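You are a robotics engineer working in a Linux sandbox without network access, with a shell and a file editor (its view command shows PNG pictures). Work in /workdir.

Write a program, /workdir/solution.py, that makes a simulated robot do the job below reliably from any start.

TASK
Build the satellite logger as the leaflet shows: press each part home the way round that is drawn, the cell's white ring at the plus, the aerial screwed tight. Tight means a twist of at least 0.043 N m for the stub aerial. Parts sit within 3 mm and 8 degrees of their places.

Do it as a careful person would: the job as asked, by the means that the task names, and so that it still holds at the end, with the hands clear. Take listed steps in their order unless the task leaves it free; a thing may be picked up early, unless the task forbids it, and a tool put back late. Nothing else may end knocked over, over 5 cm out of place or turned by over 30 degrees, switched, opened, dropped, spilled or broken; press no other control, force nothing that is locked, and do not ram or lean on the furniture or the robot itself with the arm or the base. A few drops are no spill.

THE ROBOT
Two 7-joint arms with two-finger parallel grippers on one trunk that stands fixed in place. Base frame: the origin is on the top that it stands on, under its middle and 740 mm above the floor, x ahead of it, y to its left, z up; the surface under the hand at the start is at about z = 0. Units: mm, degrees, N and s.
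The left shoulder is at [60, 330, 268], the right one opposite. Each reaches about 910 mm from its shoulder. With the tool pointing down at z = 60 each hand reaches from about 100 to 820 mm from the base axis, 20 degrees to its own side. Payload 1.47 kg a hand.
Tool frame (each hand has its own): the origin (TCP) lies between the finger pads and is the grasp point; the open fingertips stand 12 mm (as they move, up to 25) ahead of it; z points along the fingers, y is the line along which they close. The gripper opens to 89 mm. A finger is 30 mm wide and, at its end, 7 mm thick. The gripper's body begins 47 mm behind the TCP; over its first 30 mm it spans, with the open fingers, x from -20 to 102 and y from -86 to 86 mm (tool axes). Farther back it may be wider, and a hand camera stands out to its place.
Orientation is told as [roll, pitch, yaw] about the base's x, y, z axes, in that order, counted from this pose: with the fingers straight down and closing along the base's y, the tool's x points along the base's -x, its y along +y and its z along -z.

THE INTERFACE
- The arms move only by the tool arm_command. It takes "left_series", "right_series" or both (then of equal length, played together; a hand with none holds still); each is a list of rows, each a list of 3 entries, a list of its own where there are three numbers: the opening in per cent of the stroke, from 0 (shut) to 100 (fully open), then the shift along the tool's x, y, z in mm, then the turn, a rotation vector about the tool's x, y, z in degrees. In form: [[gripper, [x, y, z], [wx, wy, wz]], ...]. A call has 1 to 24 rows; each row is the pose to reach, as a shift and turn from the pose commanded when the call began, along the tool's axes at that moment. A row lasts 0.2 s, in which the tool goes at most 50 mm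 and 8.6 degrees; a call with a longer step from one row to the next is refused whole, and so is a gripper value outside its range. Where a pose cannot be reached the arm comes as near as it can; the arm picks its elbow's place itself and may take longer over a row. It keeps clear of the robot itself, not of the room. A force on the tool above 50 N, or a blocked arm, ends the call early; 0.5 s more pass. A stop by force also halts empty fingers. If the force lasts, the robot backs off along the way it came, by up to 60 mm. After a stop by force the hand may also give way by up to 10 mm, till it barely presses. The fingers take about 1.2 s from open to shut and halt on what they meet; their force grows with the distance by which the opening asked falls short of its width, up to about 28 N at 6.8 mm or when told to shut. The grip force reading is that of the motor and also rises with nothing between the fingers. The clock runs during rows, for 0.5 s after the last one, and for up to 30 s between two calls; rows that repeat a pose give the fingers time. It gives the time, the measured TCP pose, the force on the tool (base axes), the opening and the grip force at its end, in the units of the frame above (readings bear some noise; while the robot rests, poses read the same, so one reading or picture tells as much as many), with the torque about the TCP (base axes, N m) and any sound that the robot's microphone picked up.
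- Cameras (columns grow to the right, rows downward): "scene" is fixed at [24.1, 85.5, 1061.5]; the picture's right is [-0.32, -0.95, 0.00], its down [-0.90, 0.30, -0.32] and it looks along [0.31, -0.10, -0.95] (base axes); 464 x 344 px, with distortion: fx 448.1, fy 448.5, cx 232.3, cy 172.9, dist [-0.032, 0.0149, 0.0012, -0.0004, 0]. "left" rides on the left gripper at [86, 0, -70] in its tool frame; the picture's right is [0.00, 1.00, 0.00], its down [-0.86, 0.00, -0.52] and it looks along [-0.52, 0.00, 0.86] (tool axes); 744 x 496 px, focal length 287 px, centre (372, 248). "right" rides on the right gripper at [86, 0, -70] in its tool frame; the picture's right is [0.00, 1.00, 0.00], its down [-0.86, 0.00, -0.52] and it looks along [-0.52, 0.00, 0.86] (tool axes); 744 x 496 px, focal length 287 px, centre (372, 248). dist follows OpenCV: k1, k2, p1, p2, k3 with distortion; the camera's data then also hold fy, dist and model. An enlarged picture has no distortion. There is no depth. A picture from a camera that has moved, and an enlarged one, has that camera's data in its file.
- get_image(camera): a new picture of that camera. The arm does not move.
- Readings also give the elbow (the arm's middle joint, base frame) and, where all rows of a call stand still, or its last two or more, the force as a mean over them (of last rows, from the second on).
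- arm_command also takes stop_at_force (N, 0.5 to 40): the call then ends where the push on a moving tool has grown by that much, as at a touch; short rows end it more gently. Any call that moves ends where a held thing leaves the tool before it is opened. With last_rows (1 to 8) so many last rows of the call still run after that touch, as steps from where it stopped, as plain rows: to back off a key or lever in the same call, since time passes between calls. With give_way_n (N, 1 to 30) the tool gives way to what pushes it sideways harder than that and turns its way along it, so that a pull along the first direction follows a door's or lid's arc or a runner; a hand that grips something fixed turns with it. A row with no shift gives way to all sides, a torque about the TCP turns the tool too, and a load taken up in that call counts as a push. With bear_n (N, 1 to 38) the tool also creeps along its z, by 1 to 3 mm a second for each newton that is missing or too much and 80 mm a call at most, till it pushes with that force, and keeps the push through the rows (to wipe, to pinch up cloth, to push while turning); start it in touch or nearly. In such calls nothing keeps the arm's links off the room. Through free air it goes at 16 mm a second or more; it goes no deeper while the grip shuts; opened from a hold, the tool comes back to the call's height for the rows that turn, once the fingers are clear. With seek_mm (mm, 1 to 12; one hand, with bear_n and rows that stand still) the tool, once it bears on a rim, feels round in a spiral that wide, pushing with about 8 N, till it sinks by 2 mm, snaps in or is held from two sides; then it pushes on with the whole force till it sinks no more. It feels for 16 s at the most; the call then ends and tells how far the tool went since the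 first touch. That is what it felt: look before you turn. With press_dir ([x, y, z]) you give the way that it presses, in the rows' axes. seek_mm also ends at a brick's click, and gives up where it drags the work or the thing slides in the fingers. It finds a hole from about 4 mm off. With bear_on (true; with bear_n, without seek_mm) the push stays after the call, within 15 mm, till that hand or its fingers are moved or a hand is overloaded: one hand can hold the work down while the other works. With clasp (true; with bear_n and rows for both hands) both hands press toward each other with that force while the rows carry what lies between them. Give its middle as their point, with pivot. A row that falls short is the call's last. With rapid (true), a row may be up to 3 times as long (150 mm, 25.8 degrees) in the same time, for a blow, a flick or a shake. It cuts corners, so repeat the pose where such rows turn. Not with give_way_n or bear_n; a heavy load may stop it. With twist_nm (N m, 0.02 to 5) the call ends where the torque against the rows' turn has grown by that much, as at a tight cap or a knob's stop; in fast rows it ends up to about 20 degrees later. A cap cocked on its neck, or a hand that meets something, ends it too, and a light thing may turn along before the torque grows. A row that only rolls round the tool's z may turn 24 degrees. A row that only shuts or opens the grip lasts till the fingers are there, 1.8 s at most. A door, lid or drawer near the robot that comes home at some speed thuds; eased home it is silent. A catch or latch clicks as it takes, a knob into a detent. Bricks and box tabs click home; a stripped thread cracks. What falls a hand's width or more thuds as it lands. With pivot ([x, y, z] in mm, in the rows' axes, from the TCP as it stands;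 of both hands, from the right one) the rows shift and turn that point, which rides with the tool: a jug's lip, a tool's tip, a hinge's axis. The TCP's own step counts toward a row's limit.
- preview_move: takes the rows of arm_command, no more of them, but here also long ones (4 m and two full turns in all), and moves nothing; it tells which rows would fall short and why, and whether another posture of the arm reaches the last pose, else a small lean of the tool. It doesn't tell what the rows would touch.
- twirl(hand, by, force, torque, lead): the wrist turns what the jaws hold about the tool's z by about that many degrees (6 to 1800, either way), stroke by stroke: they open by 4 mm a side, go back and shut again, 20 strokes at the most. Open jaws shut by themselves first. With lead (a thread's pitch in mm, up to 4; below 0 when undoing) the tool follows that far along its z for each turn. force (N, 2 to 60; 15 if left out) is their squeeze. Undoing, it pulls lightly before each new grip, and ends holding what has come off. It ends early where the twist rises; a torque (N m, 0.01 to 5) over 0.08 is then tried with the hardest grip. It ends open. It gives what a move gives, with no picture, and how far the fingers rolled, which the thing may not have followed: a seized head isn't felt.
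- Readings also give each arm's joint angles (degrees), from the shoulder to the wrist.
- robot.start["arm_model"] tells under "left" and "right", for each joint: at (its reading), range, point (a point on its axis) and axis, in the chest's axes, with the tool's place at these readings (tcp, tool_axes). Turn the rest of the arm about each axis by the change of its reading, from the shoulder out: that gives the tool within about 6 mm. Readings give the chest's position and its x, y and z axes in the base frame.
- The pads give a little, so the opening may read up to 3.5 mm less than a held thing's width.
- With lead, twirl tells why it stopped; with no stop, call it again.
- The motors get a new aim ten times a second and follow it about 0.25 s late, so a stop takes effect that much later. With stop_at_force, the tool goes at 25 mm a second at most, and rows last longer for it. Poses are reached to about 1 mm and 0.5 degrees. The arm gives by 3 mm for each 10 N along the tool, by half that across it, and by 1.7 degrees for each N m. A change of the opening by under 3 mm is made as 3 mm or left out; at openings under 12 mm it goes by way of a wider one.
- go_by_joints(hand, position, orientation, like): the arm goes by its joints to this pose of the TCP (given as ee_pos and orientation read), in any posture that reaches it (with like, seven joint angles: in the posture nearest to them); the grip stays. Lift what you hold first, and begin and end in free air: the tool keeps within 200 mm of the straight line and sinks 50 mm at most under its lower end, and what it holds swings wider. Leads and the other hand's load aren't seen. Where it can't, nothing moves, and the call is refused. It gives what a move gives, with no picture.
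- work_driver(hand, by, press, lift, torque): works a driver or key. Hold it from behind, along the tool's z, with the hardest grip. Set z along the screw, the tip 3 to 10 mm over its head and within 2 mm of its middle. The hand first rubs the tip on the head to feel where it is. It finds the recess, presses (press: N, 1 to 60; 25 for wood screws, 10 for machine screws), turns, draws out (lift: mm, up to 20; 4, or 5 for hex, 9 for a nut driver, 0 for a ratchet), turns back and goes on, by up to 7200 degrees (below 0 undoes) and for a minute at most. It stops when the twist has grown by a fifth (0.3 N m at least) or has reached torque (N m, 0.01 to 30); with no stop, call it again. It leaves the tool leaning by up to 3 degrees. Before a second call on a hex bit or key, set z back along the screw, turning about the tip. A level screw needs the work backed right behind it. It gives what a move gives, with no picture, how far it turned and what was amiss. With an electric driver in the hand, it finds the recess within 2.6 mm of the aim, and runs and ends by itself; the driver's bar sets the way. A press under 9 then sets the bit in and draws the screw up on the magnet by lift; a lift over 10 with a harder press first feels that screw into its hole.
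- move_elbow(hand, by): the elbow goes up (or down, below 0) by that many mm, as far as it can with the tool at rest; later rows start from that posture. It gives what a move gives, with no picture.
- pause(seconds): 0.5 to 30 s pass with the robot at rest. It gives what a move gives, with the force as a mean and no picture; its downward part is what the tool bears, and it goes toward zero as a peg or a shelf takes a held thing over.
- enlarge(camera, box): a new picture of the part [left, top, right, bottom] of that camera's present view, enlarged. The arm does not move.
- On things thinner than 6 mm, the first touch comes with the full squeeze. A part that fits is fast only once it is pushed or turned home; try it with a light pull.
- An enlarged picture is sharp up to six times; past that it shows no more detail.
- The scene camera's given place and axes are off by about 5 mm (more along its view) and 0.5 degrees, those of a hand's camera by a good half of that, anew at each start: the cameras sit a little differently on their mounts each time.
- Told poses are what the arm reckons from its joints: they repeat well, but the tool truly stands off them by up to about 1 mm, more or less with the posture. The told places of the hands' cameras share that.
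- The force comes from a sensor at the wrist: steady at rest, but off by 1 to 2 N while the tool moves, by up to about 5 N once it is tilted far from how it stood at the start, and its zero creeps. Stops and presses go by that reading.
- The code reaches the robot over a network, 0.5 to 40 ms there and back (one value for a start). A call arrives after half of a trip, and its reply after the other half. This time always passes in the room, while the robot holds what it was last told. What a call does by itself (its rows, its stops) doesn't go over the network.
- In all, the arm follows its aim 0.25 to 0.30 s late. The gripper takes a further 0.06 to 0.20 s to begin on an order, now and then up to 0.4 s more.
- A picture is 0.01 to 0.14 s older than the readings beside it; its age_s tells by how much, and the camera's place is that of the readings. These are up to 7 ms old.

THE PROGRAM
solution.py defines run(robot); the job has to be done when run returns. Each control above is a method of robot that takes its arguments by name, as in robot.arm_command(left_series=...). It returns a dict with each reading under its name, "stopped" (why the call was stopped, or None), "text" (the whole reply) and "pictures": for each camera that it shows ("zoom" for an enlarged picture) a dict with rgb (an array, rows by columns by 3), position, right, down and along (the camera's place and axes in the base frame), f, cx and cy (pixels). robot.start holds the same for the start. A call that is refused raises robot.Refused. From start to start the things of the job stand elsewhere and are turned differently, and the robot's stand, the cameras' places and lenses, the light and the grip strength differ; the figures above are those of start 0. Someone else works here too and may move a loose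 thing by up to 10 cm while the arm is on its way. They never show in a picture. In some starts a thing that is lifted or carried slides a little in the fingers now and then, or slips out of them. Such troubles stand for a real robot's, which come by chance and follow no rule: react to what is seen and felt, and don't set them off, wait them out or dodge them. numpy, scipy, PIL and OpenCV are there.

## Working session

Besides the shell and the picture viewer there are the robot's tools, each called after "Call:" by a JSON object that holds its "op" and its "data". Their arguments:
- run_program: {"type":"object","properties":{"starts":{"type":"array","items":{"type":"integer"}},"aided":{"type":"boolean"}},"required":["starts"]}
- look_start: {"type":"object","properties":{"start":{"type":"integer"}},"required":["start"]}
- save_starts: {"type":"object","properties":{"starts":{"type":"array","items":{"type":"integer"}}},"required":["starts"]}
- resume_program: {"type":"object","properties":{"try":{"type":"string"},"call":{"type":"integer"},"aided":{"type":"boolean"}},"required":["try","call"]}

Start 0 reads:
t: 0.0
left_ee_pos: [424.7, 183.2, 271.8]
left_orientation: [0.0, -0.1, 0.0]
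left_wrist_force: [0.0, 0.0, 0.0]
left_wrist_torque: [0.0, 0.0, 0.0]
left_width: 88.8
left_grasp_force: 0.1
left_joint angles: [38.7, -16.8, -14.9, 126.3, -4.5, 69.9, -154.1]
left_elbow: [39.9, 363.0, 562.8]
right_ee_pos: [395.2, -241.3, 283.7]
right_orientation: [0.0, -0.1, 0.0]
right_wrist_force: [0.0, 0.0, 0.0]
right_wrist_torque: [0.0, 0.0, 0.0]
right_width: 88.8
right_grasp_force: 0.0
right_joint angles: [74.9, -40.8, -45.6, 130.9, -28.2, 81.3, -138.2]
right_elbow: [54.0, -498.0, 513.9]
chest position: [0.1, 0.1, 268.0]
chest axes: [[1.0, 0.0004, 0.0], [-0.0004, 1.0, 0.0], [0.0, 0.0, 1.0]]
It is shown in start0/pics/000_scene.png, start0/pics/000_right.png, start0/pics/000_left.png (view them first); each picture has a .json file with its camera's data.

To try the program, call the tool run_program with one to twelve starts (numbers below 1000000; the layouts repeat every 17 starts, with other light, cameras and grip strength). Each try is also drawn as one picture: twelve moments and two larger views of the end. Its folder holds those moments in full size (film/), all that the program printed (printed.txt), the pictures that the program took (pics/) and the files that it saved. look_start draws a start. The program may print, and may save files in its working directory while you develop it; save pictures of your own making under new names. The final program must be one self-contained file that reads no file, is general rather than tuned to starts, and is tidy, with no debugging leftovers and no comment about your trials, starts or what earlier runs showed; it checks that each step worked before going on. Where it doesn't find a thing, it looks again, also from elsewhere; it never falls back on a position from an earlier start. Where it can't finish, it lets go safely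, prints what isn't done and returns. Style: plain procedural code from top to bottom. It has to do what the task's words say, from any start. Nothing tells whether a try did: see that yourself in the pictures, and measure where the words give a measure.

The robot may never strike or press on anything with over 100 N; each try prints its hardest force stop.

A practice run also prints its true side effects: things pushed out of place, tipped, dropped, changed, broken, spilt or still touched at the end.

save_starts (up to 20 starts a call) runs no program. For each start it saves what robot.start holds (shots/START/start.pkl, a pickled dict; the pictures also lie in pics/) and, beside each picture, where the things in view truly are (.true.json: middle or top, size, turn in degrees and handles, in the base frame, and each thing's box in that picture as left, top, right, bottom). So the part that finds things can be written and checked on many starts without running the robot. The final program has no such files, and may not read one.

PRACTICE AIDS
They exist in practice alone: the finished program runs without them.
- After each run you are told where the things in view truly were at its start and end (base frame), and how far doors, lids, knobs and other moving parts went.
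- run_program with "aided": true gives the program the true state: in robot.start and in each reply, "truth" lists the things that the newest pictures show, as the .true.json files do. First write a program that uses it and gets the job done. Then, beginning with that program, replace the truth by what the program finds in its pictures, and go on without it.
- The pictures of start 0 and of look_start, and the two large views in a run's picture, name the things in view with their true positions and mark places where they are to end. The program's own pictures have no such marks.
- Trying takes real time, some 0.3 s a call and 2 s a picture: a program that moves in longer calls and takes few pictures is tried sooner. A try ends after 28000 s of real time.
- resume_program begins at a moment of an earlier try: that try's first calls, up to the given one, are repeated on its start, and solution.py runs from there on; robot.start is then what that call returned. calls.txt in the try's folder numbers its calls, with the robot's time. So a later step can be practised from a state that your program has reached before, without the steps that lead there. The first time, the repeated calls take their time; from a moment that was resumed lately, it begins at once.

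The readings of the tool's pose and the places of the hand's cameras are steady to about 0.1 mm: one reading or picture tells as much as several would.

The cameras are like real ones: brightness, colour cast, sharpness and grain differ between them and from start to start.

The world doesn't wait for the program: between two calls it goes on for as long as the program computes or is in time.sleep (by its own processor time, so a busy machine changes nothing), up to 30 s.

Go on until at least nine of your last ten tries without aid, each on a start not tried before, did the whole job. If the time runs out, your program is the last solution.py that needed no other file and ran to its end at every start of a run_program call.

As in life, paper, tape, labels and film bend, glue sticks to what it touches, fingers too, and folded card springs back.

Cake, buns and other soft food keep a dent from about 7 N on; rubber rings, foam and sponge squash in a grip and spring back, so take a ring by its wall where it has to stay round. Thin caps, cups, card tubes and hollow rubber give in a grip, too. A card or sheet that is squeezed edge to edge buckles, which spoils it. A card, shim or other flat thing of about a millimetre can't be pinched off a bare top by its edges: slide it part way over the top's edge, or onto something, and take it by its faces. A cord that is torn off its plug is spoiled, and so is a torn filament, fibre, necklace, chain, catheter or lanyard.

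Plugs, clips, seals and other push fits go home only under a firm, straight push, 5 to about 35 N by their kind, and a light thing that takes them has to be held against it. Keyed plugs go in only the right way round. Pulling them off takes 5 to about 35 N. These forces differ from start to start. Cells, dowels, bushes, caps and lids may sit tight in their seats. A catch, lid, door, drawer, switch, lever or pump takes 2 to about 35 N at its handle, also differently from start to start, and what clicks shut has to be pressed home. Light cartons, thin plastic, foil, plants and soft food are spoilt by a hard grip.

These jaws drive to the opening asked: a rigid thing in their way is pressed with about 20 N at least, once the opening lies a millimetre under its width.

```bash
cd /workdir; ls -laR . | head -50; cat start0/pics/*.json; nproc; python3 -c "import cv2, scipy, numpy; print(cv2.__version__, scipy.__version__, numpy.__version__)"
```

```text
.:
total 16
drwxr-xr-x  4 agent agent 4096 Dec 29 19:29 .
drwxr-xr-x 22 root  root  4096 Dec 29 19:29 ..
drwxr-xr-x  2 agent agent 4096 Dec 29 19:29 pics
drwxr-xr-x  3 agent agent 4096 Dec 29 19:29 start0

./pics:
total 8
drwxr-xr-x 2 agent agent 4096 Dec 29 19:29 .
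drwxr-xr-x 4 agent agent 4096 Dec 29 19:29 ..

./start0:
total 12
drwxr-xr-x 3 agent agent 4096 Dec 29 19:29 .
drwxr-xr-x 4 agent agent 4096 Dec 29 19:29 ..
drwxr-xr-x 2 agent agent 4096 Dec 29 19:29 pics

./start0/pics:
total 1292
drwxr-xr-x 2 agent agent   4096 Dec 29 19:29 .
drwxr-xr-x 3 agent agent   4096 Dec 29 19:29 ..
-rw-r--r-- 1 agent agent    193 Jan  1  1970 000_left.json
-rw-r--r-- 1 agent agent 515825 Jan  1  1970 000_left.png
-rw-r--r-- 1 agent agent    193 Jan  1  1970 000_right.json
-rw-r--r-- 1 agent agent 512822 Jan  1  1970 000_right.png
-rw-r--r-- 1 agent agent    272 Jan  1  1970 000_scene.json
-rw-r--r-- 1 agent agent 267095 Jan  1  1970 000_scene.png
{"position": [339.1, 182.6, 340.5], "right": [-0.0017, 1.0, -0.0001], "down": [0.8563, 0.0015, 0.5166], "along": [0.5166, 0.0008, -0.8563], "f": 287.3, "cx": 372.0, "cy": 248.0, "age_s": 0.044}{"position": [308.3, -241.6, 353.2], "right": [-0.0017, 1.0, 0.0006], "down": [0.8558, 0.0011, 0.5172], "along": [0.5172, 0.0014, -0.8558], "f": 287.3, "cx": 372.0, "cy": 248.0, "age_s": 0.041}{"position": [24.1, 85.5, 1061.5], "right": [-0.3169, -0.9485, 0.0], "down": [-0.8975, 0.2999, -0.3235], "along": [0.3068, -0.1025, -0.9462], "f": 448.1, "cx": 232.3, "cy": 172.9, "fy": 448.5, "dist": [-0.032, 0.0149, 0.0012, -0.0004, 0], "model": "radial", "age_s": 0.02}2
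4.12.0 1.16.1 2.3.5
```

View /workdir/start0/pics/000_scene.png

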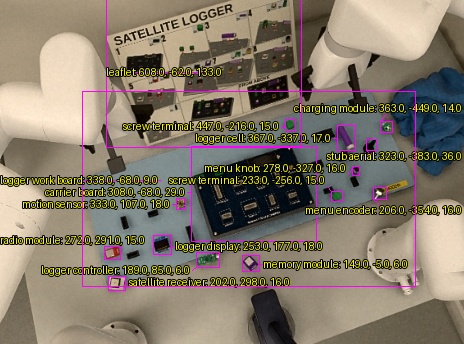

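View /workdir/start0/pics/000_right.png

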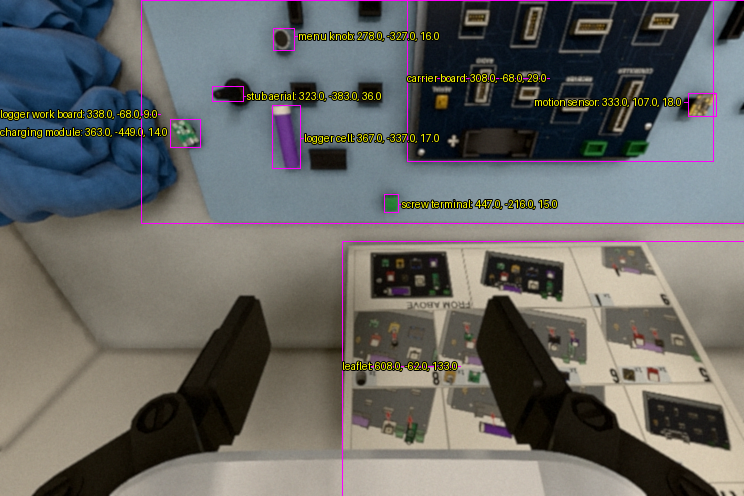

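View /workdir/start0/pics/000_left.png

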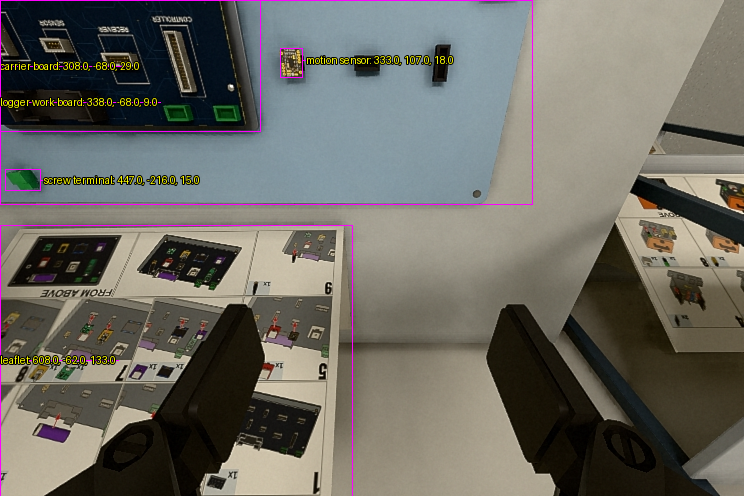

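Call:
{"op": "save_starts", "data": {"starts": [0,1,2,3,4,5,6,7,8,9,10,11,12,13,14,15,16]}}

```text
shots/0: start.pkl, pics/000_scene.true.json, pics/000_right.true.json, pics/000_left.true.json
shots/1: start.pkl, pics/000_scene.true.json, pics/000_right.true.json, pics/000_left.true.json
shots/2: start.pkl, pics/000_scene.true.json, pics/000_right.true.json, pics/000_left.true.json
shots/3: start.pkl, pics/000_scene.true.json, pics/000_right.true.json, pics/000_left.true.json
shots/4: start.pkl, pics/000_scene.true.json, pics/000_right.true.json, pics/000_left.true.json
shots/5: start.pkl, pics/000_scene.true.json, pics/000_right.true.json, pics/000_left.true.json
shots/6: start.pkl, pics/000_scene.true.json, pics/000_right.true.json, pics/000_left.true.json
shots/7: start.pkl, pics/000_scene.true.json, pics/000_right.true.json, pics/000_left.true.json
shots/8: start.pkl, pics/000_scene.true.json, pics/000_right.true.json, pics/000_left.true.json
shots/9: start.pkl, pics/000_scene.true.json, pics/000_right.true.json, pics/000_left.true.json
shots/10: start.pkl, pics/000_scene.true.json, pics/000_right.true.json, pics/000_left.true.json
shots/11: start.pkl, pics/000_scene.true.json, pics/000_right.true.json, pics/000_left.true.json
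shots/12: start.pkl, pics/000_scene.true.json, pics/000_right.true.json, pics/000_left.true.json
shots/13: start.pkl, pics/000_scene.true.json, pics/000_right.true.json, pics/000_left.true.json
shots/14: start.pkl, pics/000_scene.true.json, pics/000_right.true.json, pics/000_left.true.json
shots/15: start.pkl, pics/000_scene.true.json, pics/000_right.true.json, pics/000_left.true.json
shots/16: start.pkl, pics/000_scene.true.json, pics/000_right.true.json, pics/000_left.true.json
```

```bash
cd /workdir; ls shots/0/pics; cat shots/0/pics/000_scene.true.json; python3 -c "
import pickle
d=pickle.load(open('shots/0/start.pkl','rb'))
for k,v in d.items():
    if k!='pictures': print(k, ':', v)
    else:
        for c,p in v.items(): print(c, {a:(b if a!='rgb' else b.shape) for a,b in p.items()})
"
```

```text
000_left.json
000_left.png
000_left.true.json
000_right.json
000_right.png
000_right.true.json
000_scene.json
000_scene.png
000_scene.true.json
{"time_s": 0.0, "things": [{"name": "carrier board", "centre": [308.0, -68.0, 29.0], "size": [264.0, 170.0, 43.0], "yaw": -90.0, "tilt": 0, "foot_top_z": [8.0, 51.0], "box": [191, 146, 316, 241]}, {"name": "logger controller", "centre": [189.0, 85.0, 6.0], "size": [21.0, 53.0, 12.0], "yaw": 179.0, "tilt": 0, "foot_top_z": [0.0, 13.0], "box": [196, 252, 219, 267]}, {"name": "logger display", "centre": [253.0, 177.0, 18.0], "size": [35.0, 33.0, 11.0], "yaw": -90.0, "tilt": 0, "foot_top_z": [12.0, 23.0], "box": [153, 235, 171, 254]}, {"name": "satellite receiver", "centre": [202.0, 298.0, 16.0], "size": [28.0, 34.0, 16.0], "yaw": -24.0, "tilt": 0, "foot_top_z": [8.0, 24.0], "box": [108, 276, 125, 290]}, {"name": "motion sensor", "centre": [333.0, 107.0, 18.0], "size": [18.0, 22.0, 11.0], "yaw": -90.0, "tilt": 0, "foot_top_z": [12.0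, 23.0], "box": [176, 198, 185, 209]}, {"name": "memory module", "centre": [149.0, -5.0, 6.0], "size": [24.0, 30.0, 12.0], "yaw": -66.0, "tilt": 0, "foot_top_z": [0.0, 12.0], "box": [242, 255, 259, 271]}, {"name": "radio module", "centre": [272.0, 291.0, 15.0], "size": [22.0, 32.0, 13.0], "yaw": 1.0, "tilt": 0, "foot_top_z": [8.0, 21.0], "box": [104, 246, 120, 259]}, {"name": "charging module", "centre": [363.0, -449.0, 14.0], "size": [20.0, 24.0, 13.0], "yaw": 110.0, "tilt": 0, "foot_top_z": [8.0, 21.0], "box": [380, 121, 392, 132]}, {"name": "menu encoder", "centre": [206.0, -354.0, 16.0], "size": [22.0, 30.0, 31.0], "yaw": 129.0, "tilt": 112, "foot_top_z": [0.0, 32.0], "box": [373, 187, 386, 199]}, {"name": "screw terminal", "centre": [447.0, -216.0, 15.0], "size": [17.0, 13.0, 20.0], "yaw": -85.0, "tilt": 90, "foot_top_z": [8.0, 21.0], "box": [285, 119, 295, 130]}, {"name": "screw terminal", "centre": [233.0, -256.0, 15.0], "size": [17.0, 13.0, 20.0], "yaw": 12.0, "tilt": 90, "foot_top_z": [8.0, 21.0], "box": [331, 191, 342, 201]}, {"name": "menu knob", "centre": [278.0, -327.0, 16.0], "size": [16.0, 16.0, 16.0], "yaw": 32.0, "tilt": 0, "foot_top_z": [8.0, 24.0], "box": [352, 166, 359, 175]}, {"name": "stub aerial", "centre": [323.0, -383.0, 36.0], "size": [12.0, 12.0, 55.0], "yaw": -90.0, "tilt": 0, "foot_top_z": [8.0, 63.0], "box": [366, 139, 376, 150]}, {"name": "logger cell", "centre": [367.0, -337.0, 17.0], "size": [65.0, 18.0, 18.0], "yaw": -177.0, "tilt": 0, "foot_top_z": [8.0, 26.0], "box": [337, 125, 355, 150]}, {"name": "logger work board", "centre": [338.0, -68.0, 9.0], "size": [780.0, 280.0, 18.0], "yaw": -90.0, "tilt": 0, "foot_top_z": [0.0, 18.0], "box": [82, 91, 415, 286]}, {"name": "leaflet", "centre": [608.0, -62.0, 133.0], "size": [420.0, 193.0, 265.0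], "yaw": -89.0, "tilt": 0, "foot_top_z": [0.0, 265.0], "box": [106, -4, 301, 147]}]}stopped : None
text : t: 0.0
left_ee_pos: [424.7, 183.2, 271.8]
left_orientation: [0.0, -0.1, 0.0]
left_wrist_force: [0.0, 0.0, 0.0]
left_wrist_torque: [0.0, 0.0, 0.0]
left_width: 88.8
left_grasp_force: 0.1
left_joint angles: [38.7, -16.8, -14.9, 126.3, -4.5, 69.9, -154.1]
left_elbow: [39.9, 363.0, 562.8]
right_ee_pos: [395.2, -241.3, 283.7]
right_orientation: [0.0, -0.1, 0.0]
right_wrist_force: [0.0, 0.0, 0.0]
right_wrist_torque: [0.0, 0.0, 0.0]
right_width: 88.8
right_grasp_force: 0.0
right_joint angles: [74.9, -40.8, -45.6, 130.9, -28.2, 81.3, -138.2]
right_elbow: [54.0, -498.0, 513.9]
chest position: [0.1, 0.1, 268.0]
chest axes: [[1.0, 0.0004, 0.0], [-0.0004, 1.0, 0.0], [0.0, 0.0, 1.0]]
t : 0.0
left_ee_pos : [424.7, 183.2, 271.8]
left_orientation : [0.0, -0.1, 0.0]
left_wrist_force : [0.0, 0.0, 0.0]
left_wrist_torque : [0.0, 0.0, 0.0]
left_width : 88.8
left_grasp_force : 0.1
left_joint angles : [38.7, -16.8, -14.9, 126.3, -4.5, 69.9, -154.1]
left_elbow : [39.9, 363.0, 562.8]
right_ee_pos : [395.2, -241.3, 283.7]
right_orientation : [0.0, -0.1, 0.0]
right_wrist_force : [0.0, 0.0, 0.0]
right_wrist_torque : [0.0, 0.0, 0.0]
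right_width : 88.8
right_grasp_force : 0.0
right_joint angles : [74.9, -40.8, -45.6, 130.9, -28.2, 81.3, -138.2]
right_elbow : [54.0, -498.0, 513.9]
chest position : [0.1, 0.1, 268.0]
chest axes : [[1.0, 0.0004, 0.0], [-0.0004, 1.0, 0.0], [0.0, 0.0, 1.0]]
scene {'position': array([  24.1,   85.5, 1061.5]), 'right': array([-0.3169, -0.9485,  0.    ]), 'down': array([-0.8975,  0.2999, -0.3235]), 'along': array([ 0.3068, -0.1025, -0.9462]), 'f': 448.1, 'cx': 232.3, 'cy': 172.9, 'fy': 448.5, 'dist': array([-0.032 ,  0.0149,  0.0012, -0.0004,  0.    ]), 'model': 'radial', 'age_s': 0.02, 'rgb': (344, 464, 3)}
right {'position': array([ 308.3, -241.6,  353.2]), 'right': array([-1.7e-03,  1.0e+00,  6.0e-04]), 'down': array([0.8558, 0.0011, 0.5172]), 'along': array([ 0.5172,  0.0014, -0.8558]), 'f': 287.3, 'cx': 372.0, 'cy': 248.0, 'age_s': 0.041, 'rgb': (496, 744, 3)}
left {'position': array([339.1, 182.6, 340.5]), 'right': array([-1.7e-03,  1.0e+00, -1.0e-04]), 'down': array([0.8563, 0.0015, 0.5166]), 'along': array([ 5.166e-01,  8.000e-04, -8.563e-01]), 'f': 287.3, 'cx': 372.0, 'cy': 248.0, 'age_s': 0.044, 'rgb': (496, 744, 3)}
arm_model : {'left': {'at': [38.67, -16.76, -14.92, 126.32, -4.54, 69.91, -154.09], 'range': [[-175.0, 175.0], [-116.0, 118.0], [-175.0, 175.0], [-3.0, 181.0], [-175.0, 175.0], [-95.0, 178.0], [-175.0, 175.0]], 'point': [[60.0, 330.0, 0.0], [60.0, 330.0, 0.0], [-6.0, 382.8, 280.6], [40.4, 363.0, 295.2], [356.3, 216.3, 250.4], [356.3, 216.3, 250.4], [424.7, 183.0, 153.5]], 'axis': [[0.0, 0.0, -1.0], [0.6249, 0.7807, 0.0], [0.2251, -0.1802, -0.9575], [0.4114, 0.9084, -0.0742], [-0.845, 0.4106, 0.3426], [0.4371, 0.8994, 0.0002], [-0.0009, 0.0003, 1.0]], 'slides': [False, False, False, False, False, False, False], 'tcp': [424.9, 183.0, 3.7], 'tool_axes': [[-1.0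, 0.0003, -0.0009], [0.0003, 1.0, -0.0003], [0.0009, -0.0003, -1.0]]}, 'right': {'at': [74.94, -40.81, -45.59, 130.85, -28.23, 81.33, -138.15], 'range': [[-175.0, 175.0], [-116.0, 118.0], [-175.0, 175.0], [-3.0, 181.0], [-175.0, 175.0], [-95.0, 178.0], [-175.0, 175.0]], 'point': [[60.0, -330.0, 0.0], [60.0, -330.0, 0.0], [10.2, -514.9, 221.8], [53.7, -497.8, 245.8], [338.1, -292.5, 262.3], [338.1, -292.5, 262.3], [394.9, -241.7, 165.4]], 'axis': [[0.0, 0.0, 1.0], [-0.9657, 0.2598, 0.0], [-0.1698, -0.6311, 0.7569], [-0.5353, 0.7039, 0.4668], [0.7369, 0.6593, -0.1492], [-0.6669, 0.7452, -0.001], [0.0018, 0.0003, -1.0]], 'slides': [False, False, False, False, False, False, False], 'tcp': [395.1, -241.7, 15.6], 'tool_axes': [[-1.0, 0.0004, -0.0018], [0.0004, 1.0, 0.0003], [0.0018, 0.0003, -1.0]]}}
```

```bash
cd /workdir; mkdir -p tmp; python3 -c "
import cv2, numpy as np
ims=[cv2.imread(f'shots/{i}/pics/000_scene.png') for i in range(17)]
print([i.shape for i in ims])
for i,im in enumerate(ims): cv2.putText(im,str(i),(5,20),0,0.7,(0,0,255),2)
ims.append(np.zeros_like(ims[0]))
for k in range(2):
    a=ims[k*9:(k+1)*9]
    cv2.imwrite(f'tmp/sc{k}.png',np.vstack([np.hstack(a[r*3:r*3+3]) for r in range(3)]))
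"
```

```text
[(344, 464, 3), (344, 464, 3), (344, 464, 3), (344, 464, 3), (344, 464, 3), (344, 464, 3), (344, 464, 3), (344, 464, 3), (344, 464, 3), (344, 464, 3), (344, 464, 3), (344, 464, 3), (344, 464, 3), (344, 464, 3), (344, 464, 3), (344, 464, 3), (344, 464, 3)]
```

View /workdir/tmp/sc0.png

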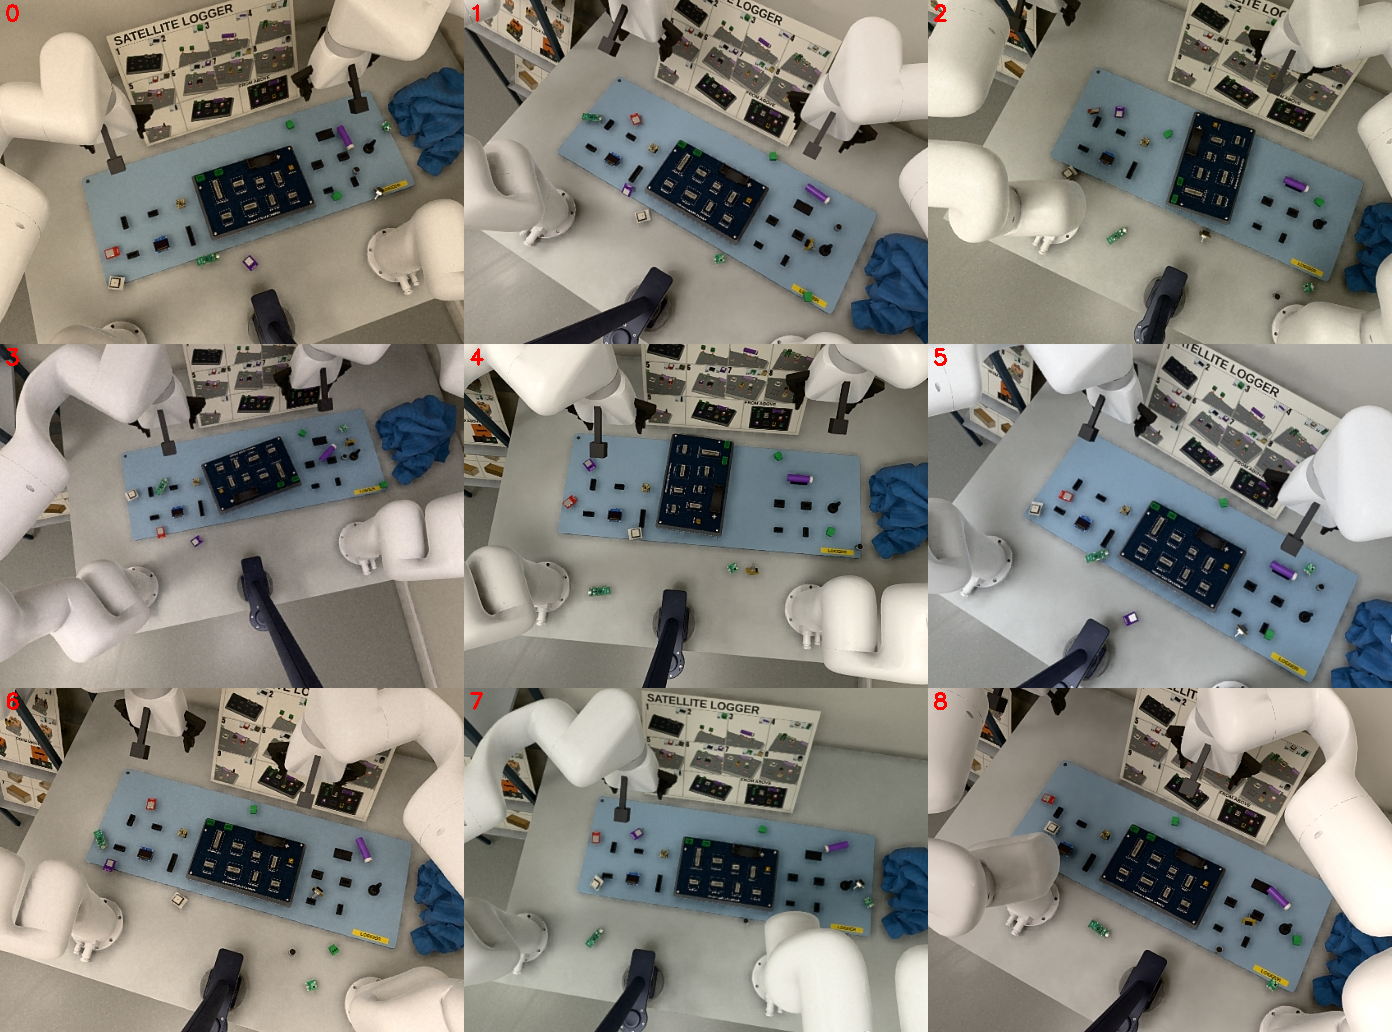

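View /workdir/tmp/sc1.png

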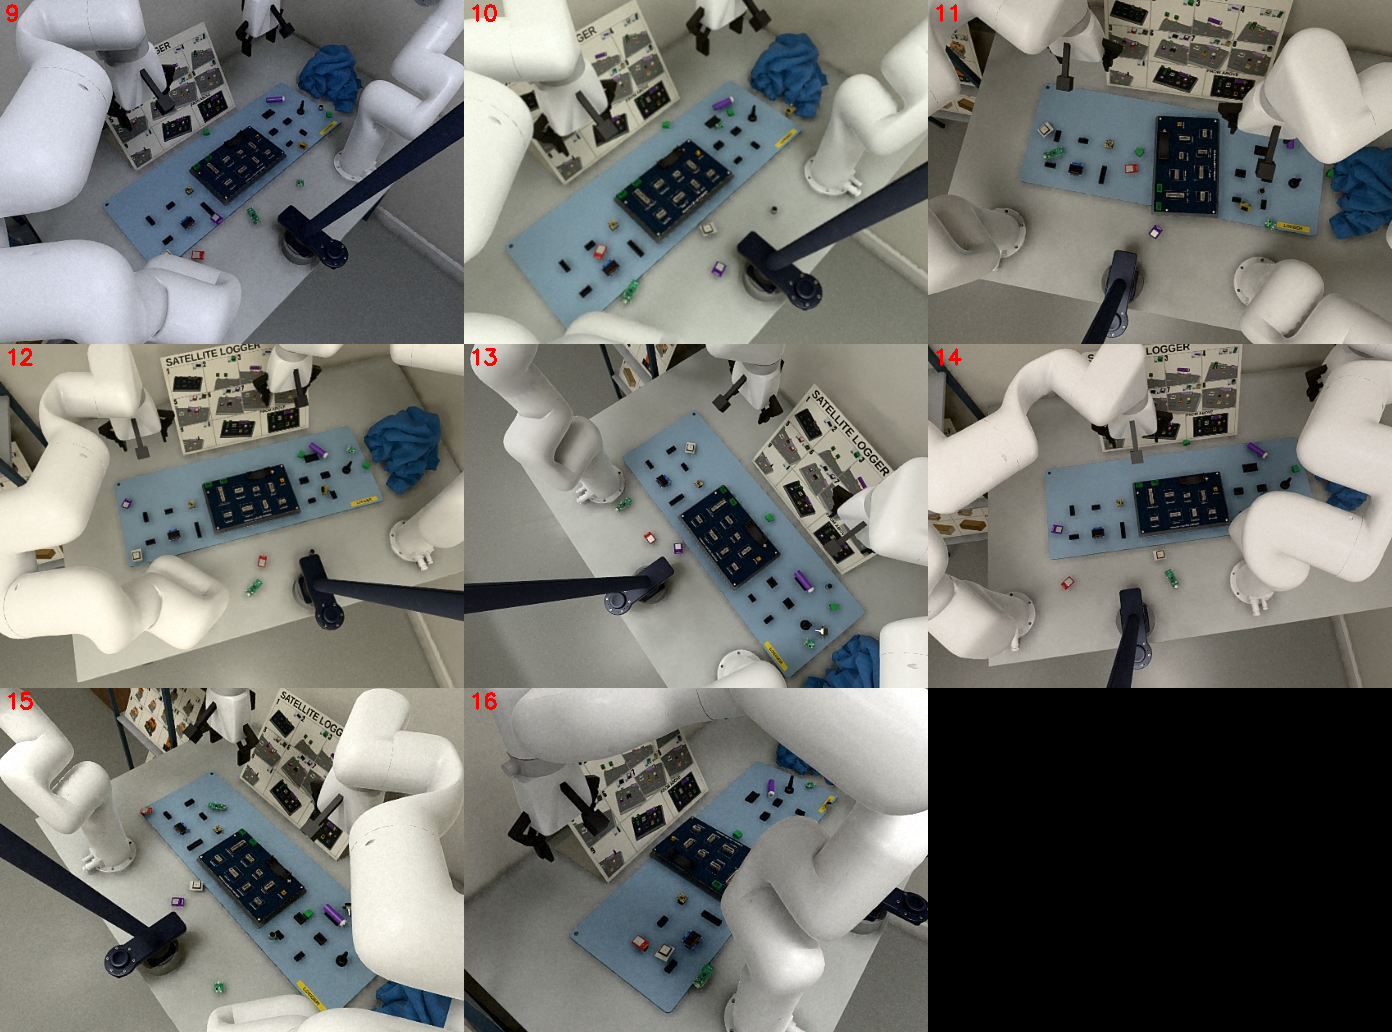

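```bash
cd /workdir; python3 -c "
import json, pickle
for i in range(17):
    T={}
    for c in ['scene','left','right']:
        for t in json.load(open(f'shots/{i}/pics/000_{c}.true.json'))['things']:
            T[(t['name'],tuple(t['centre']))]=t
    d=pickle.load(open(f'shots/{i}/start.pkl','rb'))
    print('---',i, d['left_ee_pos'], d['right_ee_pos'], d['pictures']['scene']['position'])
    if i<4:
      for t in T.values(): print('  ',t['name'],t['centre'],t['size'],t['yaw'],t['tilt'],t['foot_top_z'], [k for k in t if k not in ('name','centre','size','yaw','tilt','foot_top_z','box')])
    else: print(len(T), [(t['name'],t['centre'],t['yaw']) for t in T.values() if t['name'] in ('carrier board','leaflet')])
"
```

```text
--- 0 [424.7, 183.2, 271.8] [395.2, -241.3, 283.7] [  24.1   85.5 1061.5]
   carrier board [308.0, -68.0, 29.0] [264.0, 170.0, 43.0] -90.0 0 [8.0, 51.0] []
   logger controller [189.0, 85.0, 6.0] [21.0, 53.0, 12.0] 179.0 0 [0.0, 13.0] []
   logger display [253.0, 177.0, 18.0] [35.0, 33.0, 11.0] -90.0 0 [12.0, 23.0] []
   satellite receiver [202.0, 298.0, 16.0] [28.0, 34.0, 16.0] -24.0 0 [8.0, 24.0] []
   motion sensor [333.0, 107.0, 18.0] [18.0, 22.0, 11.0] -90.0 0 [12.0, 23.0] []
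   memory module [149.0, -5.0, 6.0] [24.0, 30.0, 12.0] -66.0 0 [0.0, 12.0] []
   radio module [272.0, 291.0, 15.0] [22.0, 32.0, 13.0] 1.0 0 [8.0, 21.0] []
   charging module [363.0, -449.0, 14.0] [20.0, 24.0, 13.0] 110.0 0 [8.0, 21.0] []
   menu encoder [206.0, -354.0, 16.0] [22.0, 30.0, 31.0] 129.0 112 [0.0, 32.0] []
   screw terminal [447.0, -216.0, 15.0] [17.0, 13.0, 20.0] -85.0 90 [8.0, 21.0] []
   screw terminal [233.0, -256.0, 15.0] [17.0, 13.0, 20.0] 12.0 90 [8.0, 21.0] []
   menu knob [278.0, -327.0, 16.0] [16.0, 16.0, 16.0] 32.0 0 [8.0, 24.0] []
   stub aerial [323.0, -383.0, 36.0] [12.0, 12.0, 55.0] -90.0 0 [8.0, 63.0] []
   logger cell [367.0, -337.0, 17.0] [65.0, 18.0, 18.0] -177.0 0 [8.0, 26.0] []
   logger work board [338.0, -68.0, 9.0] [780.0, 280.0, 18.0] -90.0 0 [0.0, 18.0] []
   leaflet [608.0, -62.0, 133.0] [420.0, 193.0, 265.0] -89.0 0 [0.0, 265.0] []
--- 1 [398.2, 235.6, 341.1] [439.9, -142.9, 270.1] [ -31.7 -138.3 1002.2]
   carrier board [308.0, 32.0, 29.0] [264.0, 170.0, 43.0] -90.0 0 [8.0, 51.0] []
   logger controller [326.0, 398.0, 14.0] [21.0, 53.0, 12.0] -155.0 0 [8.0, 21.0] []
   logger display [253.0, 277.0, 18.0] [35.0, 33.0, 11.0] -90.0 0 [12.0, 23.0] []
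   satellite receiver [170.0, 130.0, 8.0] [28.0, 34.0, 16.0] 47.0 0 [0.0, 16.0] []
   motion sensor [333.0, 207.0, 18.0] [18.0, 22.0, 11.0] -90.0 0 [12.0, 23.0] []
   memory module [208.0, 199.0, 14.0] [24.0, 30.0, 12.0] 90.0 43 [-1.0, 29.0] []
   radio module [382.0, 295.0, 15.0] [22.0, 32.0, 13.0] 144.0 0 [8.0, 21.0] []
   charging module [177.0, -79.0, 6.0] [20.0, 24.0, 13.0] -143.0 0 [0.0, 13.0] []
   menu encoder [314.0, -249.0, 16.0] [22.0, 30.0, 31.0] -91.0 112 [0.0, 32.0] []
   screw terminal [476.0, -66.0, 15.0] [17.0, 13.0, 20.0] -60.0 90 [8.0, 21.0] []
   screw terminal [206.0, -294.0, 15.0] [17.0, 13.0, 20.0] 121.0 90 [8.0, 21.0] []
   menu knob [388.0, -286.0, 16.0] [16.0, 16.0, 16.0] 94.0 0 [8.0, 24.0] []
   stub aerial [323.0, -283.0, 36.0] [12.0, 12.0, 55.0] -90.0 0 [8.0, 63.0] []
   logger cell [441.0, -208.0, 17.0] [65.0, 18.0, 18.0] -98.0 11 [6.0, 28.0] []
   logger work board [338.0, 32.0, 9.0] [780.0, 280.0, 18.0] -90.0 0 [0.0, 18.0] []
   leaflet [620.0, 123.0, 133.0] [420.0, 193.0, 265.0] -90.0 0 [0.0, 265.0] []
--- 2 [459.5, 482.7, 266.6] [540.3, -17.9, 275.0] [  79.7   45.5 1093.2]
   carrier board [347.0, 23.0, 29.0] [264.0, 170.0, 43.0] 7.0 0 [8.0, 51.0] []
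   logger controller [86.0, 170.0, 6.0] [21.0, 53.0, 12.0] -120.0 0 [0.0, 13.0] []
   logger display [253.0, 277.0, 18.0] [35.0, 33.0, 11.0] -90.0 0 [12.0, 23.0] []
   satellite receiver [179.0, 352.0, 8.0] [28.0, 34.0, 16.0] 63.0 0 [0.0, 16.0] []
   motion sensor [333.0, 207.0, 18.0] [18.0, 22.0, 11.0] -90.0 0 [12.0, 23.0] []
   memory module [381.0, 303.0, 14.0] [24.0, 30.0, 12.0] 110.0 0 [8.0, 20.0] []
   radio module [356.0, 367.0, 14.0] [22.0, 32.0, 13.0] -145.0 44 [2.0, 27.0] []
   charging module [167.0, -316.0, 6.0] [20.0, 24.0, 13.0] 34.0 0 [0.0, 13.0] []
   menu encoder [174.0, -31.0, 8.0] [22.0, 30.0, 31.0] -179.0 112 [-8.0, 24.0] []
   screw terminal [380.0, 162.0, 15.0] [17.0, 13.0, 20.0] -121.0 90 [8.0, 21.0] []
   screw terminal [377.0, -264.0, 15.0] [17.0, 13.0, 20.0] -13.0 90 [8.0, 21.0] []
   menu knob [115.0, -252.0, 8.0] [16.0, 16.0, 16.0] -158.0 0 [0.0, 16.0] []
   stub aerial [323.0, -283.0, 36.0] [12.0, 12.0, 55.0] -90.0 0 [8.0, 63.0] []
   logger cell [394.0, -193.0, 21.0] [65.0, 18.0, 18.0] -90.0 3 [11.0, 31.0] []
   leaflet [621.0, 18.0, 133.0] [420.0, 193.0, 265.0] -89.0 0 [0.0, 265.0] []
   logger work board [338.0, 32.0, 9.0] [780.0, 280.0, 18.0] -90.0 0 [0.0, 18.0] []
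--- 3 [369.8, 129.0, 324.8] [418.1, -197.9, 288.8] [ -11.4   65.4 1020.6]
   carrier board [326.0, -60.0, 29.0] [264.0, 170.0, 43.0] 100.0 0 [8.0, 51.0] []
   logger controller [341.0, 212.0, 14.0] [21.0, 53.0, 12.0] -130.0 0 [8.0, 21.0] []
   logger display [253.0, 177.0, 18.0] [35.0, 33.0, 11.0] -90.0 0 [12.0, 23.0] []
   satellite receiver [333.0, 303.0, 16.0] [28.0, 34.0, 16.0] -164.0 0 [8.0, 24.0] []
   motion sensor [333.0, 107.0, 18.0] [18.0, 22.0, 11.0] -90.0 0 [12.0, 23.0] []
   memory module [160.0, 138.0, 6.0] [24.0, 30.0, 12.0] 26.0 0 [0.0, 12.0] []
   radio module [204.0, 235.0, 15.0] [22.0, 32.0, 13.0] -87.0 0 [8.0, 21.0] []
   charging module [418.0, -374.0, 14.0] [20.0, 24.0, 13.0] -159.0 0 [8.0, 21.0] []
   menu encoder [371.0, -381.0, 16.0] [22.0, 30.0, 31.0] 6.0 112 [0.0, 32.0] []
   screw terminal [427.0, -245.0, 15.0] [17.0, 13.0, 20.0] 140.0 90 [8.0, 21.0] []
   screw terminal [217.0, -445.0, 15.0] [17.0, 13.0, 20.0] 2.0 90 [8.0, 21.0] []
   menu knob [325.0, -351.0, 16.0] [16.0, 16.0, 16.0] 166.0 0 [8.0, 24.0] []
   stub aerial [323.0, -383.0, 36.0] [12.0, 12.0, 55.0] -90.0 0 [8.0, 63.0] []
   logger cell [348.0, -305.0, 17.0] [65.0, 18.0, 18.0] -54.0 98 [7.0, 27.0] []
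   leaflet [608.0, -143.0, 133.0] [420.0, 193.0, 265.0] -90.0 0 [0.0, 265.0] []
   logger work board [338.0, -68.0, 9.0] [780.0, 280.0, 18.0] -90.0 0 [0.0, 18.0] []
--- 4 [367.3, 135.6, 314.6] [435.4, -259.5, 333.6] [  13.7  -47.9 1033.6]
16 [('carrier board', [358.0, -22.0, 29.0], 176.0), ('leaflet', [619.0, -78.0, 133.0], -89.0)]
--- 5 [434.1, 160.8, 260.8] [400.8, -231.7, 337.4] [  65.2 -153.2 1057.9]
16 [('carrier board', [308.0, -68.0, 29.0], -90.0), ('leaflet', [613.0, -20.0, 133.0], -93.0)]
--- 6 [401.1, 231.5, 315.5] [387.0, -59.8, 315.7] [ -65.4  -46.1 1025.6]
16 [('carrier board', [308.0, 32.0, 29.0], -90.0), ('leaflet', [599.0, -23.0, 133.0], -90.0)]
--- 7 [388.0, 46.8, 306.8] [131.4, -723.8, 317.5] [  44.3 -142.5 1112.2]
16 [('carrier board', [308.0, -168.0, 29.0], -90.0), ('leaflet', [602.0, -115.0, 133.0], -89.0)]
--- 8 [377.8, 417.4, 338.8] [387.9, 55.1, 330.9] [ -24.6  -52.7 1018.5]
15 [('carrier board', [258.0, 82.0, 29.0], -90.0), ('leaflet', [542.0, 99.0, 133.0], -90.0)]
--- 9 [357.4, 158.7, 353.9] [425.4, -255.0, 289.1] [-144.6  377.6  861.3]
16 [('carrier board', [308.0, -68.0, 29.0], -90.0), ('leaflet', [601.0, -31.0, 133.0], -91.0)]
--- 10 [369.1, 130.9, 303.3] [340.1, -194.3, 351.8] [-98.3 309.1 857. ]
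16 [('carrier board', [308.0, -18.0, 29.0], -90.0), ('leaflet', [620.0, -32.0, 133.0], -88.0)]
--- 11 [438.9, 147.6, 278.5] [328.2, -213.9, 353.4] [  76.7  -79.  1054.5]
16 [('carrier board', [317.0, -101.0, 29.0], 8.0), ('leaflet', [606.0, -55.0, 133.0], -88.0)]
--- 12 [416.9, 328.8, 268.2] [460.8, -42.0, 257.7] [-124.7  251.2 1020.3]
16 [('carrier board', [308.0, 82.0, 29.0], -90.0), ('leaflet', [607.0, 33.0, 133.0], -91.0)]
--- 13 [435.2, 157.5, 293.3] [415.6, -203.4, 291.2] [  36.8 -172.  1040.1]
16 [('carrier board', [258.0, -18.0, 29.0], -90.0), ('leaflet', [549.0, -87.0, 133.0], -92.0)]
--- 14 [386.2, -63.7, 289.4] [413.2, -515.8, 336.7] [ -57.3  -63.3 1061.6]
14 [('carrier board', [308.0, -168.0, 29.0], -90.0), ('leaflet', [608.0, -168.0, 133.0], -90.0)]
--- 15 [352.5, 170.1, 330.0] [362.8, -147.2, 328.1] [ -86.  -387.6  924.1]
16 [('carrier board', [308.0, 32.0, 29.0], -90.0), ('leaflet', [623.0, 133.0, 133.0], -90.0)]
--- 16 [451.7, 355.1, 272.3] [388.2, -52.3, 358.6] [ -2.5 592.3 744.6]
14 [('carrier board', [349.0, 72.0, 29.0], -2.0), ('leaflet', [609.0, 61.0, 133.0], -89.0)]
```

```bash
cd /workdir; python3 -c "
import json, pickle
from collections import defaultdict
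D=defaultdict(list)
for i in range(17):
    T={}
    for c in ['scene','left','right']:
        for t in json.load(open(f'shots/{i}/pics/000_{c}.true.json'))['things']:
            T[(t['name'],tuple(t['centre']))]=t
    for t in T.values(): D[t['name']].append((i,t))
for n,l in D.items():
    print(n, l[0][1]['size'])
    print('   ', '; '.join('%d:(%d,%d,%d) y%d t%d'%(i,*t['centre'],t['yaw'],t['tilt']) for i,t in l))
"
```

```text
carrier board [264.0, 170.0, 43.0]
    0:(308,-68,29) y-90 t0; 1:(308,32,29) y-90 t0; 2:(347,23,29) y7 t0; 3:(326,-60,29) y100 t0; 4:(358,-22,29) y176 t0; 5:(308,-68,29) y-90 t0; 6:(308,32,29) y-90 t0; 7:(308,-168,29) y-90 t0; 8:(258,82,29) y-90 t0; 9:(308,-68,29) y-90 t0; 10:(308,-18,29) y-90 t0; 11:(317,-101,29) y8 t0; 12:(308,82,29) y-90 t0; 13:(258,-18,29) y-90 t0; 14:(308,-168,29) y-90 t0; 15:(308,32,29) y-90 t0; 16:(349,72,29) y-2 t0
logger controller [21.0, 53.0, 12.0]
    0:(189,85,6) y179 t0; 1:(326,398,14) y-155 t0; 2:(86,170,6) y-120 t0; 3:(341,212,14) y-130 t0; 4:(60,192,6) y9 t0; 5:(203,105,14) y-132 t0; 6:(260,401,14) y131 t0; 7:(87,147,6) y-121 t0; 8:(73,153,6) y173 t0; 9:(148,27,6) y72 t0; 10:(186,229,6) y20 t0; 11:(285,246,14) y30 t0; 12:(49,148,6) y33 t0; 13:(70,239,6) y94 t0; 14:(97,-112,6) y111 t0; 15:(387,280,14) y-140 t0; 16:(190,323,6) y5 t0
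logger display [35.0, 33.0, 11.0]
    0:(253,177,18) y-90 t0; 1:(253,277,18) y-90 t0; 2:(253,277,18) y-90 t0; 3:(253,177,18) y-90 t0; 4:(253,177,18) y-90 t0; 5:(253,177,18) y-90 t0; 6:(253,277,18) y-90 t0; 7:(253,77,18) y-90 t0; 8:(203,327,18) y-90 t0; 9:(253,177,18) y-90 t0; 10:(253,227,18) y-90 t0; 11:(253,177,18) y-90 t0; 12:(253,327,18) y-90 t0; 13:(203,227,18) y-90 t0; 14:(253,77,18) y-90 t0; 15:(253,277,18) y-90 t0; 16:(253,277,18) y-90 t0
satellite receiver [28.0, 34.0, 16.0]
    0:(202,298,16) y-24 t0; 1:(170,130,8) y47 t0; 2:(179,352,8) y63 t0; 3:(333,303,16) y-164 t0; 4:(211,120,16) y-166 t0; 5:(227,299,16) y109 t0; 6:(167,161,8) y-18 t0; 7:(229,169,16) y60 t30; 8:(238,386,16) y178 t0; 9:(216,280,16) y-178 t0; 10:(170,4,8) y-24 t0; 11:(343,281,16) y53 t0; 12:(223,441,16) y87 t0; 13:(333,266,16) y134 t0; 14:(168,-87,8) y-178 t0; 15:(178,98,8) y-132 t0; 16:(281,332,16) y-172 t0
motion sensor [18.0, 22.0, 11.0]
    0:(333,107,18) y-90 t0; 1:(333,207,18) y-90 t0; 2:(333,207,18) y-90 t0; 3:(333,107,18) y-90 t0; 4:(333,107,18) y-90 t0; 5:(333,107,18) y-90 t0; 6:(333,207,18) y-90 t0; 7:(333,7,18) y-90 t0; 8:(283,257,18) y-90 t0; 9:(333,107,18) y-90 t0; 10:(333,157,18) y-90 t0; 11:(333,107,18) y-90 t0; 12:(333,257,18) y-90 t0; 13:(283,157,18) y-90 t0; 14:(333,7,18) y-90 t0; 15:(333,207,18) y-90 t0; 16:(333,207,18) y-90 t0
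memory module [24.0, 30.0, 12.0]
    0:(149,-5,6) y-66 t0; 1:(208,199,14) y90 t43; 2:(381,303,14) y110 t0; 3:(160,138,6) y26 t0; 4:(385,263,14) y-47 t0; 5:(119,-40,6) y-125 t0; 6:(202,352,14) y-89 t0; 7:(379,90,14) y-136 t0; 9:(209,110,14) y-82 t0; 10:(86,57,6) y-163 t0; 11:(135,-55,6) y63 t0; 12:(389,443,14) y55 t0; 13:(123,38,6) y-31 t0; 14:(281,192,14) y163 t0; 15:(113,90,6) y48 t0
radio module [22.0, 32.0, 13.0]
    0:(272,291,15) y1 t0; 1:(382,295,15) y144 t0; 2:(356,367,14) y-145 t44; 3:(204,235,15) y-87 t0; 4:(280,299,15) y48 t0; 5:(292,253,15) y-172 t0; 6:(389,312,15) y101 t0; 7:(352,199,15) y99 t0; 8:(303,439,15) y5 t0; 9:(167,215,7) y-47 t0; 10:(302,220,15) y-151 t0; 11:(282,37,15) y16 t0; 12:(115,105,7) y63 t0; 13:(76,110,7) y-178 t0; 14:(126,175,7) y-143 t0; 15:(212,399,15) y53 t0; 16:(333,347,19) y-90 t0
charging module [20.0, 24.0, 13.0]
    0:(363,-449,14) y110 t0; 1:(177,-79,6) y-143 t0; 2:(167,-316,6) y34 t0; 3:(418,-374,14) y-159 t0; 4:(146,-132,6) y-149 t0; 5:(428,-346,14) y-104 t0; 6:(64,-187,6) y-148 t0; 7:(286,-546,14) y-56 t0; 8:(143,-257,6) y-105 t0; 9:(132,-155,6) y41 t0; 10:(368,-243,17) y171 t73; 11:(206,-335,14) y-30 t0; 12:(384,-272,14) y129 t0; 13:(249,-373,14) y-161 t0; 15:(62,-150,6) y139 t0; 16:(282,-335,14) y-15 t0
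menu encoder [22.0, 30.0, 31.0]
    0:(206,-354,16) y129 t112; 1:(314,-249,16) y-91 t112; 2:(174,-31,8) y-179 t112; 3:(371,-381,16) y6 t112; 4:(148,-182,13) y-178 t44; 5:(218,-269,16) y162 t112; 6:(274,-150,19) y154 t93; 7:(328,-516,16) y136 t112; 8:(254,-148,16) y17 t112; 9:(218,-269,16) y-67 t112; 10:(268,-437,16) y2 t0; 11:(243,-267,16) y-12 t112; 12:(273,-145,16) y-107 t112; 13:(296,-369,16) y134 t112; 15:(436,-203,16) y-128 t112; 16:(262,-94,16) y160 t112
screw terminal [17.0, 13.0, 20.0]
    0:(447,-216,15) y-85 t90; 0:(233,-256,15) y12 t90; 1:(476,-66,15) y-60 t90; 1:(206,-294,15) y121 t90; 2:(380,162,15) y-121 t90; 2:(377,-264,15) y-13 t90; 3:(427,-245,15) y140 t90; 3:(217,-445,15) y2 t90; 4:(454,-235,15) y121 t90; 4:(259,-375,15) y66 t90; 5:(474,-92,15) y126 t90; 5:(245,-329,15) y92 t90; 6:(449,53,15) y104 t90; 6:(157,-220,7) y139 t90; 7:(444,-248,15) y171 t90; 7:(147,-392,7) y155 t90; 8:(399,120,15) y107 t90; 8:(261,-267,15) y105 t90; 9:(473,-78,15) y-20 t90; 9:(245,-440,15) y42 t90; 10:(478,-140,15) y-49 t90; 10:(380,-302,15) y-114 t90; 11:(330,27,15) y-30 t90; 11:(368,-474,9) y-176 t90; 12:(411,-114,15) y44 t90; 12:(320,-298,15) y122 t90; 13:(384,-47,15) y171 t90; 13:(366,-343,15) y-117 t90; 14:(505,-218,9) y-90 t90; 14:(369,-525,15) y-80 t90; 15:(348,-147,15) y-90 t90; 15:(399,-337,15) y-117 t90; 16:(344,-39,15) y78 t90
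menu knob [16.0, 16.0, 16.0]
    0:(278,-327,16) y32 t0; 1:(388,-286,16) y94 t0; 2:(115,-252,8) y-158 t0; 3:(325,-351,16) y166 t0; 4:(225,-448,16) y32 t0; 5:(402,-385,16) y-36 t0; 6:(124,-129,8) y-26 t0; 7:(190,-234,8) y24 t0; 8:(157,-116,16) y-153 t0; 9:(284,-445,16) y31 t0; 10:(93,-146,8) y174 t0; 11:(285,-302,16) y-115 t0; 12:(103,-39,8) y-122 t0; 13:(390,-294,16) y-105 t0; 15:(237,-135,16) y-35 t0; 16:(202,-284,16) y1 t0
stub aerial [12.0, 12.0, 55.0]
    0:(323,-383,36) y-90 t0; 1:(323,-283,36) y-90 t0; 2:(323,-283,36) y-90 t0; 3:(323,-383,36) y-90 t0; 4:(323,-383,36) y-90 t0; 5:(323,-383,36) y-90 t0; 6:(323,-283,36) y-90 t0; 7:(323,-483,36) y-90 t0; 8:(273,-233,36) y-90 t0; 9:(323,-383,36) y-90 t0; 10:(323,-333,36) y-90 t0; 11:(323,-383,36) y-90 t0; 12:(323,-233,36) y-90 t0; 13:(273,-333,36) y-90 t0; 14:(323,-483,36) y-90 t0; 15:(323,-283,36) y-90 t0; 16:(323,-283,36) y-90 t0
logger cell [65.0, 18.0, 18.0]
    0:(367,-337,17) y-177 t0; 1:(441,-208,17) y-98 t11; 2:(394,-193,21) y-90 t3; 3:(348,-305,17) y-54 t98; 4:(394,-293,21) y-90 t3; 5:(394,-293,21) y-90 t3; 6:(417,-240,17) y-147 t0; 7:(425,-450,17) y112 t0; 8:(334,-191,19) y-109 t11; 9:(422,-359,17) y-126 t21; 10:(417,-311,17) y-103 t11; 11:(445,-358,17) y6 t11; 12:(410,-172,17) y-147 t8; 13:(344,-243,21) y-90 t3; 14:(444,-425,17) y-136 t0; 15:(394,-193,21) y-90 t3; 16:(366,-252,17) y119 t0
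logger work board [780.0, 280.0, 18.0]
    0:(338,-68,9) y-90 t0; 1:(338,32,9) y-90 t0; 2:(338,32,9) y-90 t0; 3:(338,-68,9) y-90 t0; 4:(338,-68,9) y-90 t0; 5:(338,-68,9) y-90 t0; 6:(338,32,9) y-90 t0; 8:(288,82,9) y-90 t0; 9:(338,-68,9) y-90 t0; 10:(338,-18,9) y-90 t0; 11:(338,-68,9) y-90 t0; 12:(338,82,9) y-90 t0; 13:(288,-18,9) y-90 t0; 14:(338,-168,9) y-90 t0; 15:(338,32,9) y-90 t0; 16:(338,32,9) y-90 t0
leaflet [420.0, 193.0, 265.0]
    0:(608,-62,133) y-89 t0; 1:(620,123,133) y-90 t0; 2:(621,18,133) y-89 t0; 3:(608,-143,133) y-90 t0; 4:(619,-78,133) y-89 t0; 5:(613,-20,133) y-93 t0; 6:(599,-23,133) y-90 t0; 7:(602,-115,133) y-89 t0; 8:(542,99,133) y-90 t0; 9:(601,-31,133) y-91 t0; 10:(620,-32,133) y-88 t0; 11:(606,-55,133) y-88 t0; 12:(607,33,133) y-91 t0; 13:(549,-87,133) y-92 t0; 14:(608,-168,133) y-90 t0; 15:(623,133,133) y-90 t0; 16:(609,61,133) y-89 t0Traceback (most recent call last):
  File "<string>", line 12, in <module>
    print(n, l[0][1]['size'])
             ~~~~~~~^^^^^^^^
KeyError: 'size'
```

```bash
cd /workdir; cat > solution.py <<'EOF'
import numpy as np, cv2, pickle
def run(robot):
    s = robot.start
    r = robot.enlarge(camera="scene", box=[100,0,305,150])
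    print(r['text'])
    print({k:(v if k!='rgb' else v.shape) for k,v in r['pictures']['zoom'].items()})
    r = robot.enlarge(camera="scene", box=[190,140,320,245])
    print({k:(v if k!='rgb' else v.shape) for k,v in r['pictures']['zoom'].items()})
    r = robot.enlarge(camera="scene", box=[190,140,230,170])
    print({k:(v if k!='rgb' else v.shape) for k,v in r['pictures']['zoom'].items()})
    r = robot.enlarge(camera="right", box=[400,0,720,170])
    print({k:(v if k!='rgb' else v.shape) for k,v in r['pictures']['zoom'].items()})
    r = robot.enlarge(camera="right", box=[340,240,744,496])
    print({k:(v if k!='rgb' else v.shape) for k,v in r['pictures']['zoom'].items()})
    r = robot.arm_command(right_series=[[100,[0,10,0],[0,0,0]]])
    print(r['text'])
    print(r.keys(), r.get('pictures',{}).keys())
    r = robot.preview_move(right_series=[[100,[0,10,0],[0,0,0]],[100,[0,100,0],[0,0,170]],[100,[0,100,0],[0,0,-170]]])
    print(r)
    print(dir(robot))
EOF
```

```text
(no output)
```

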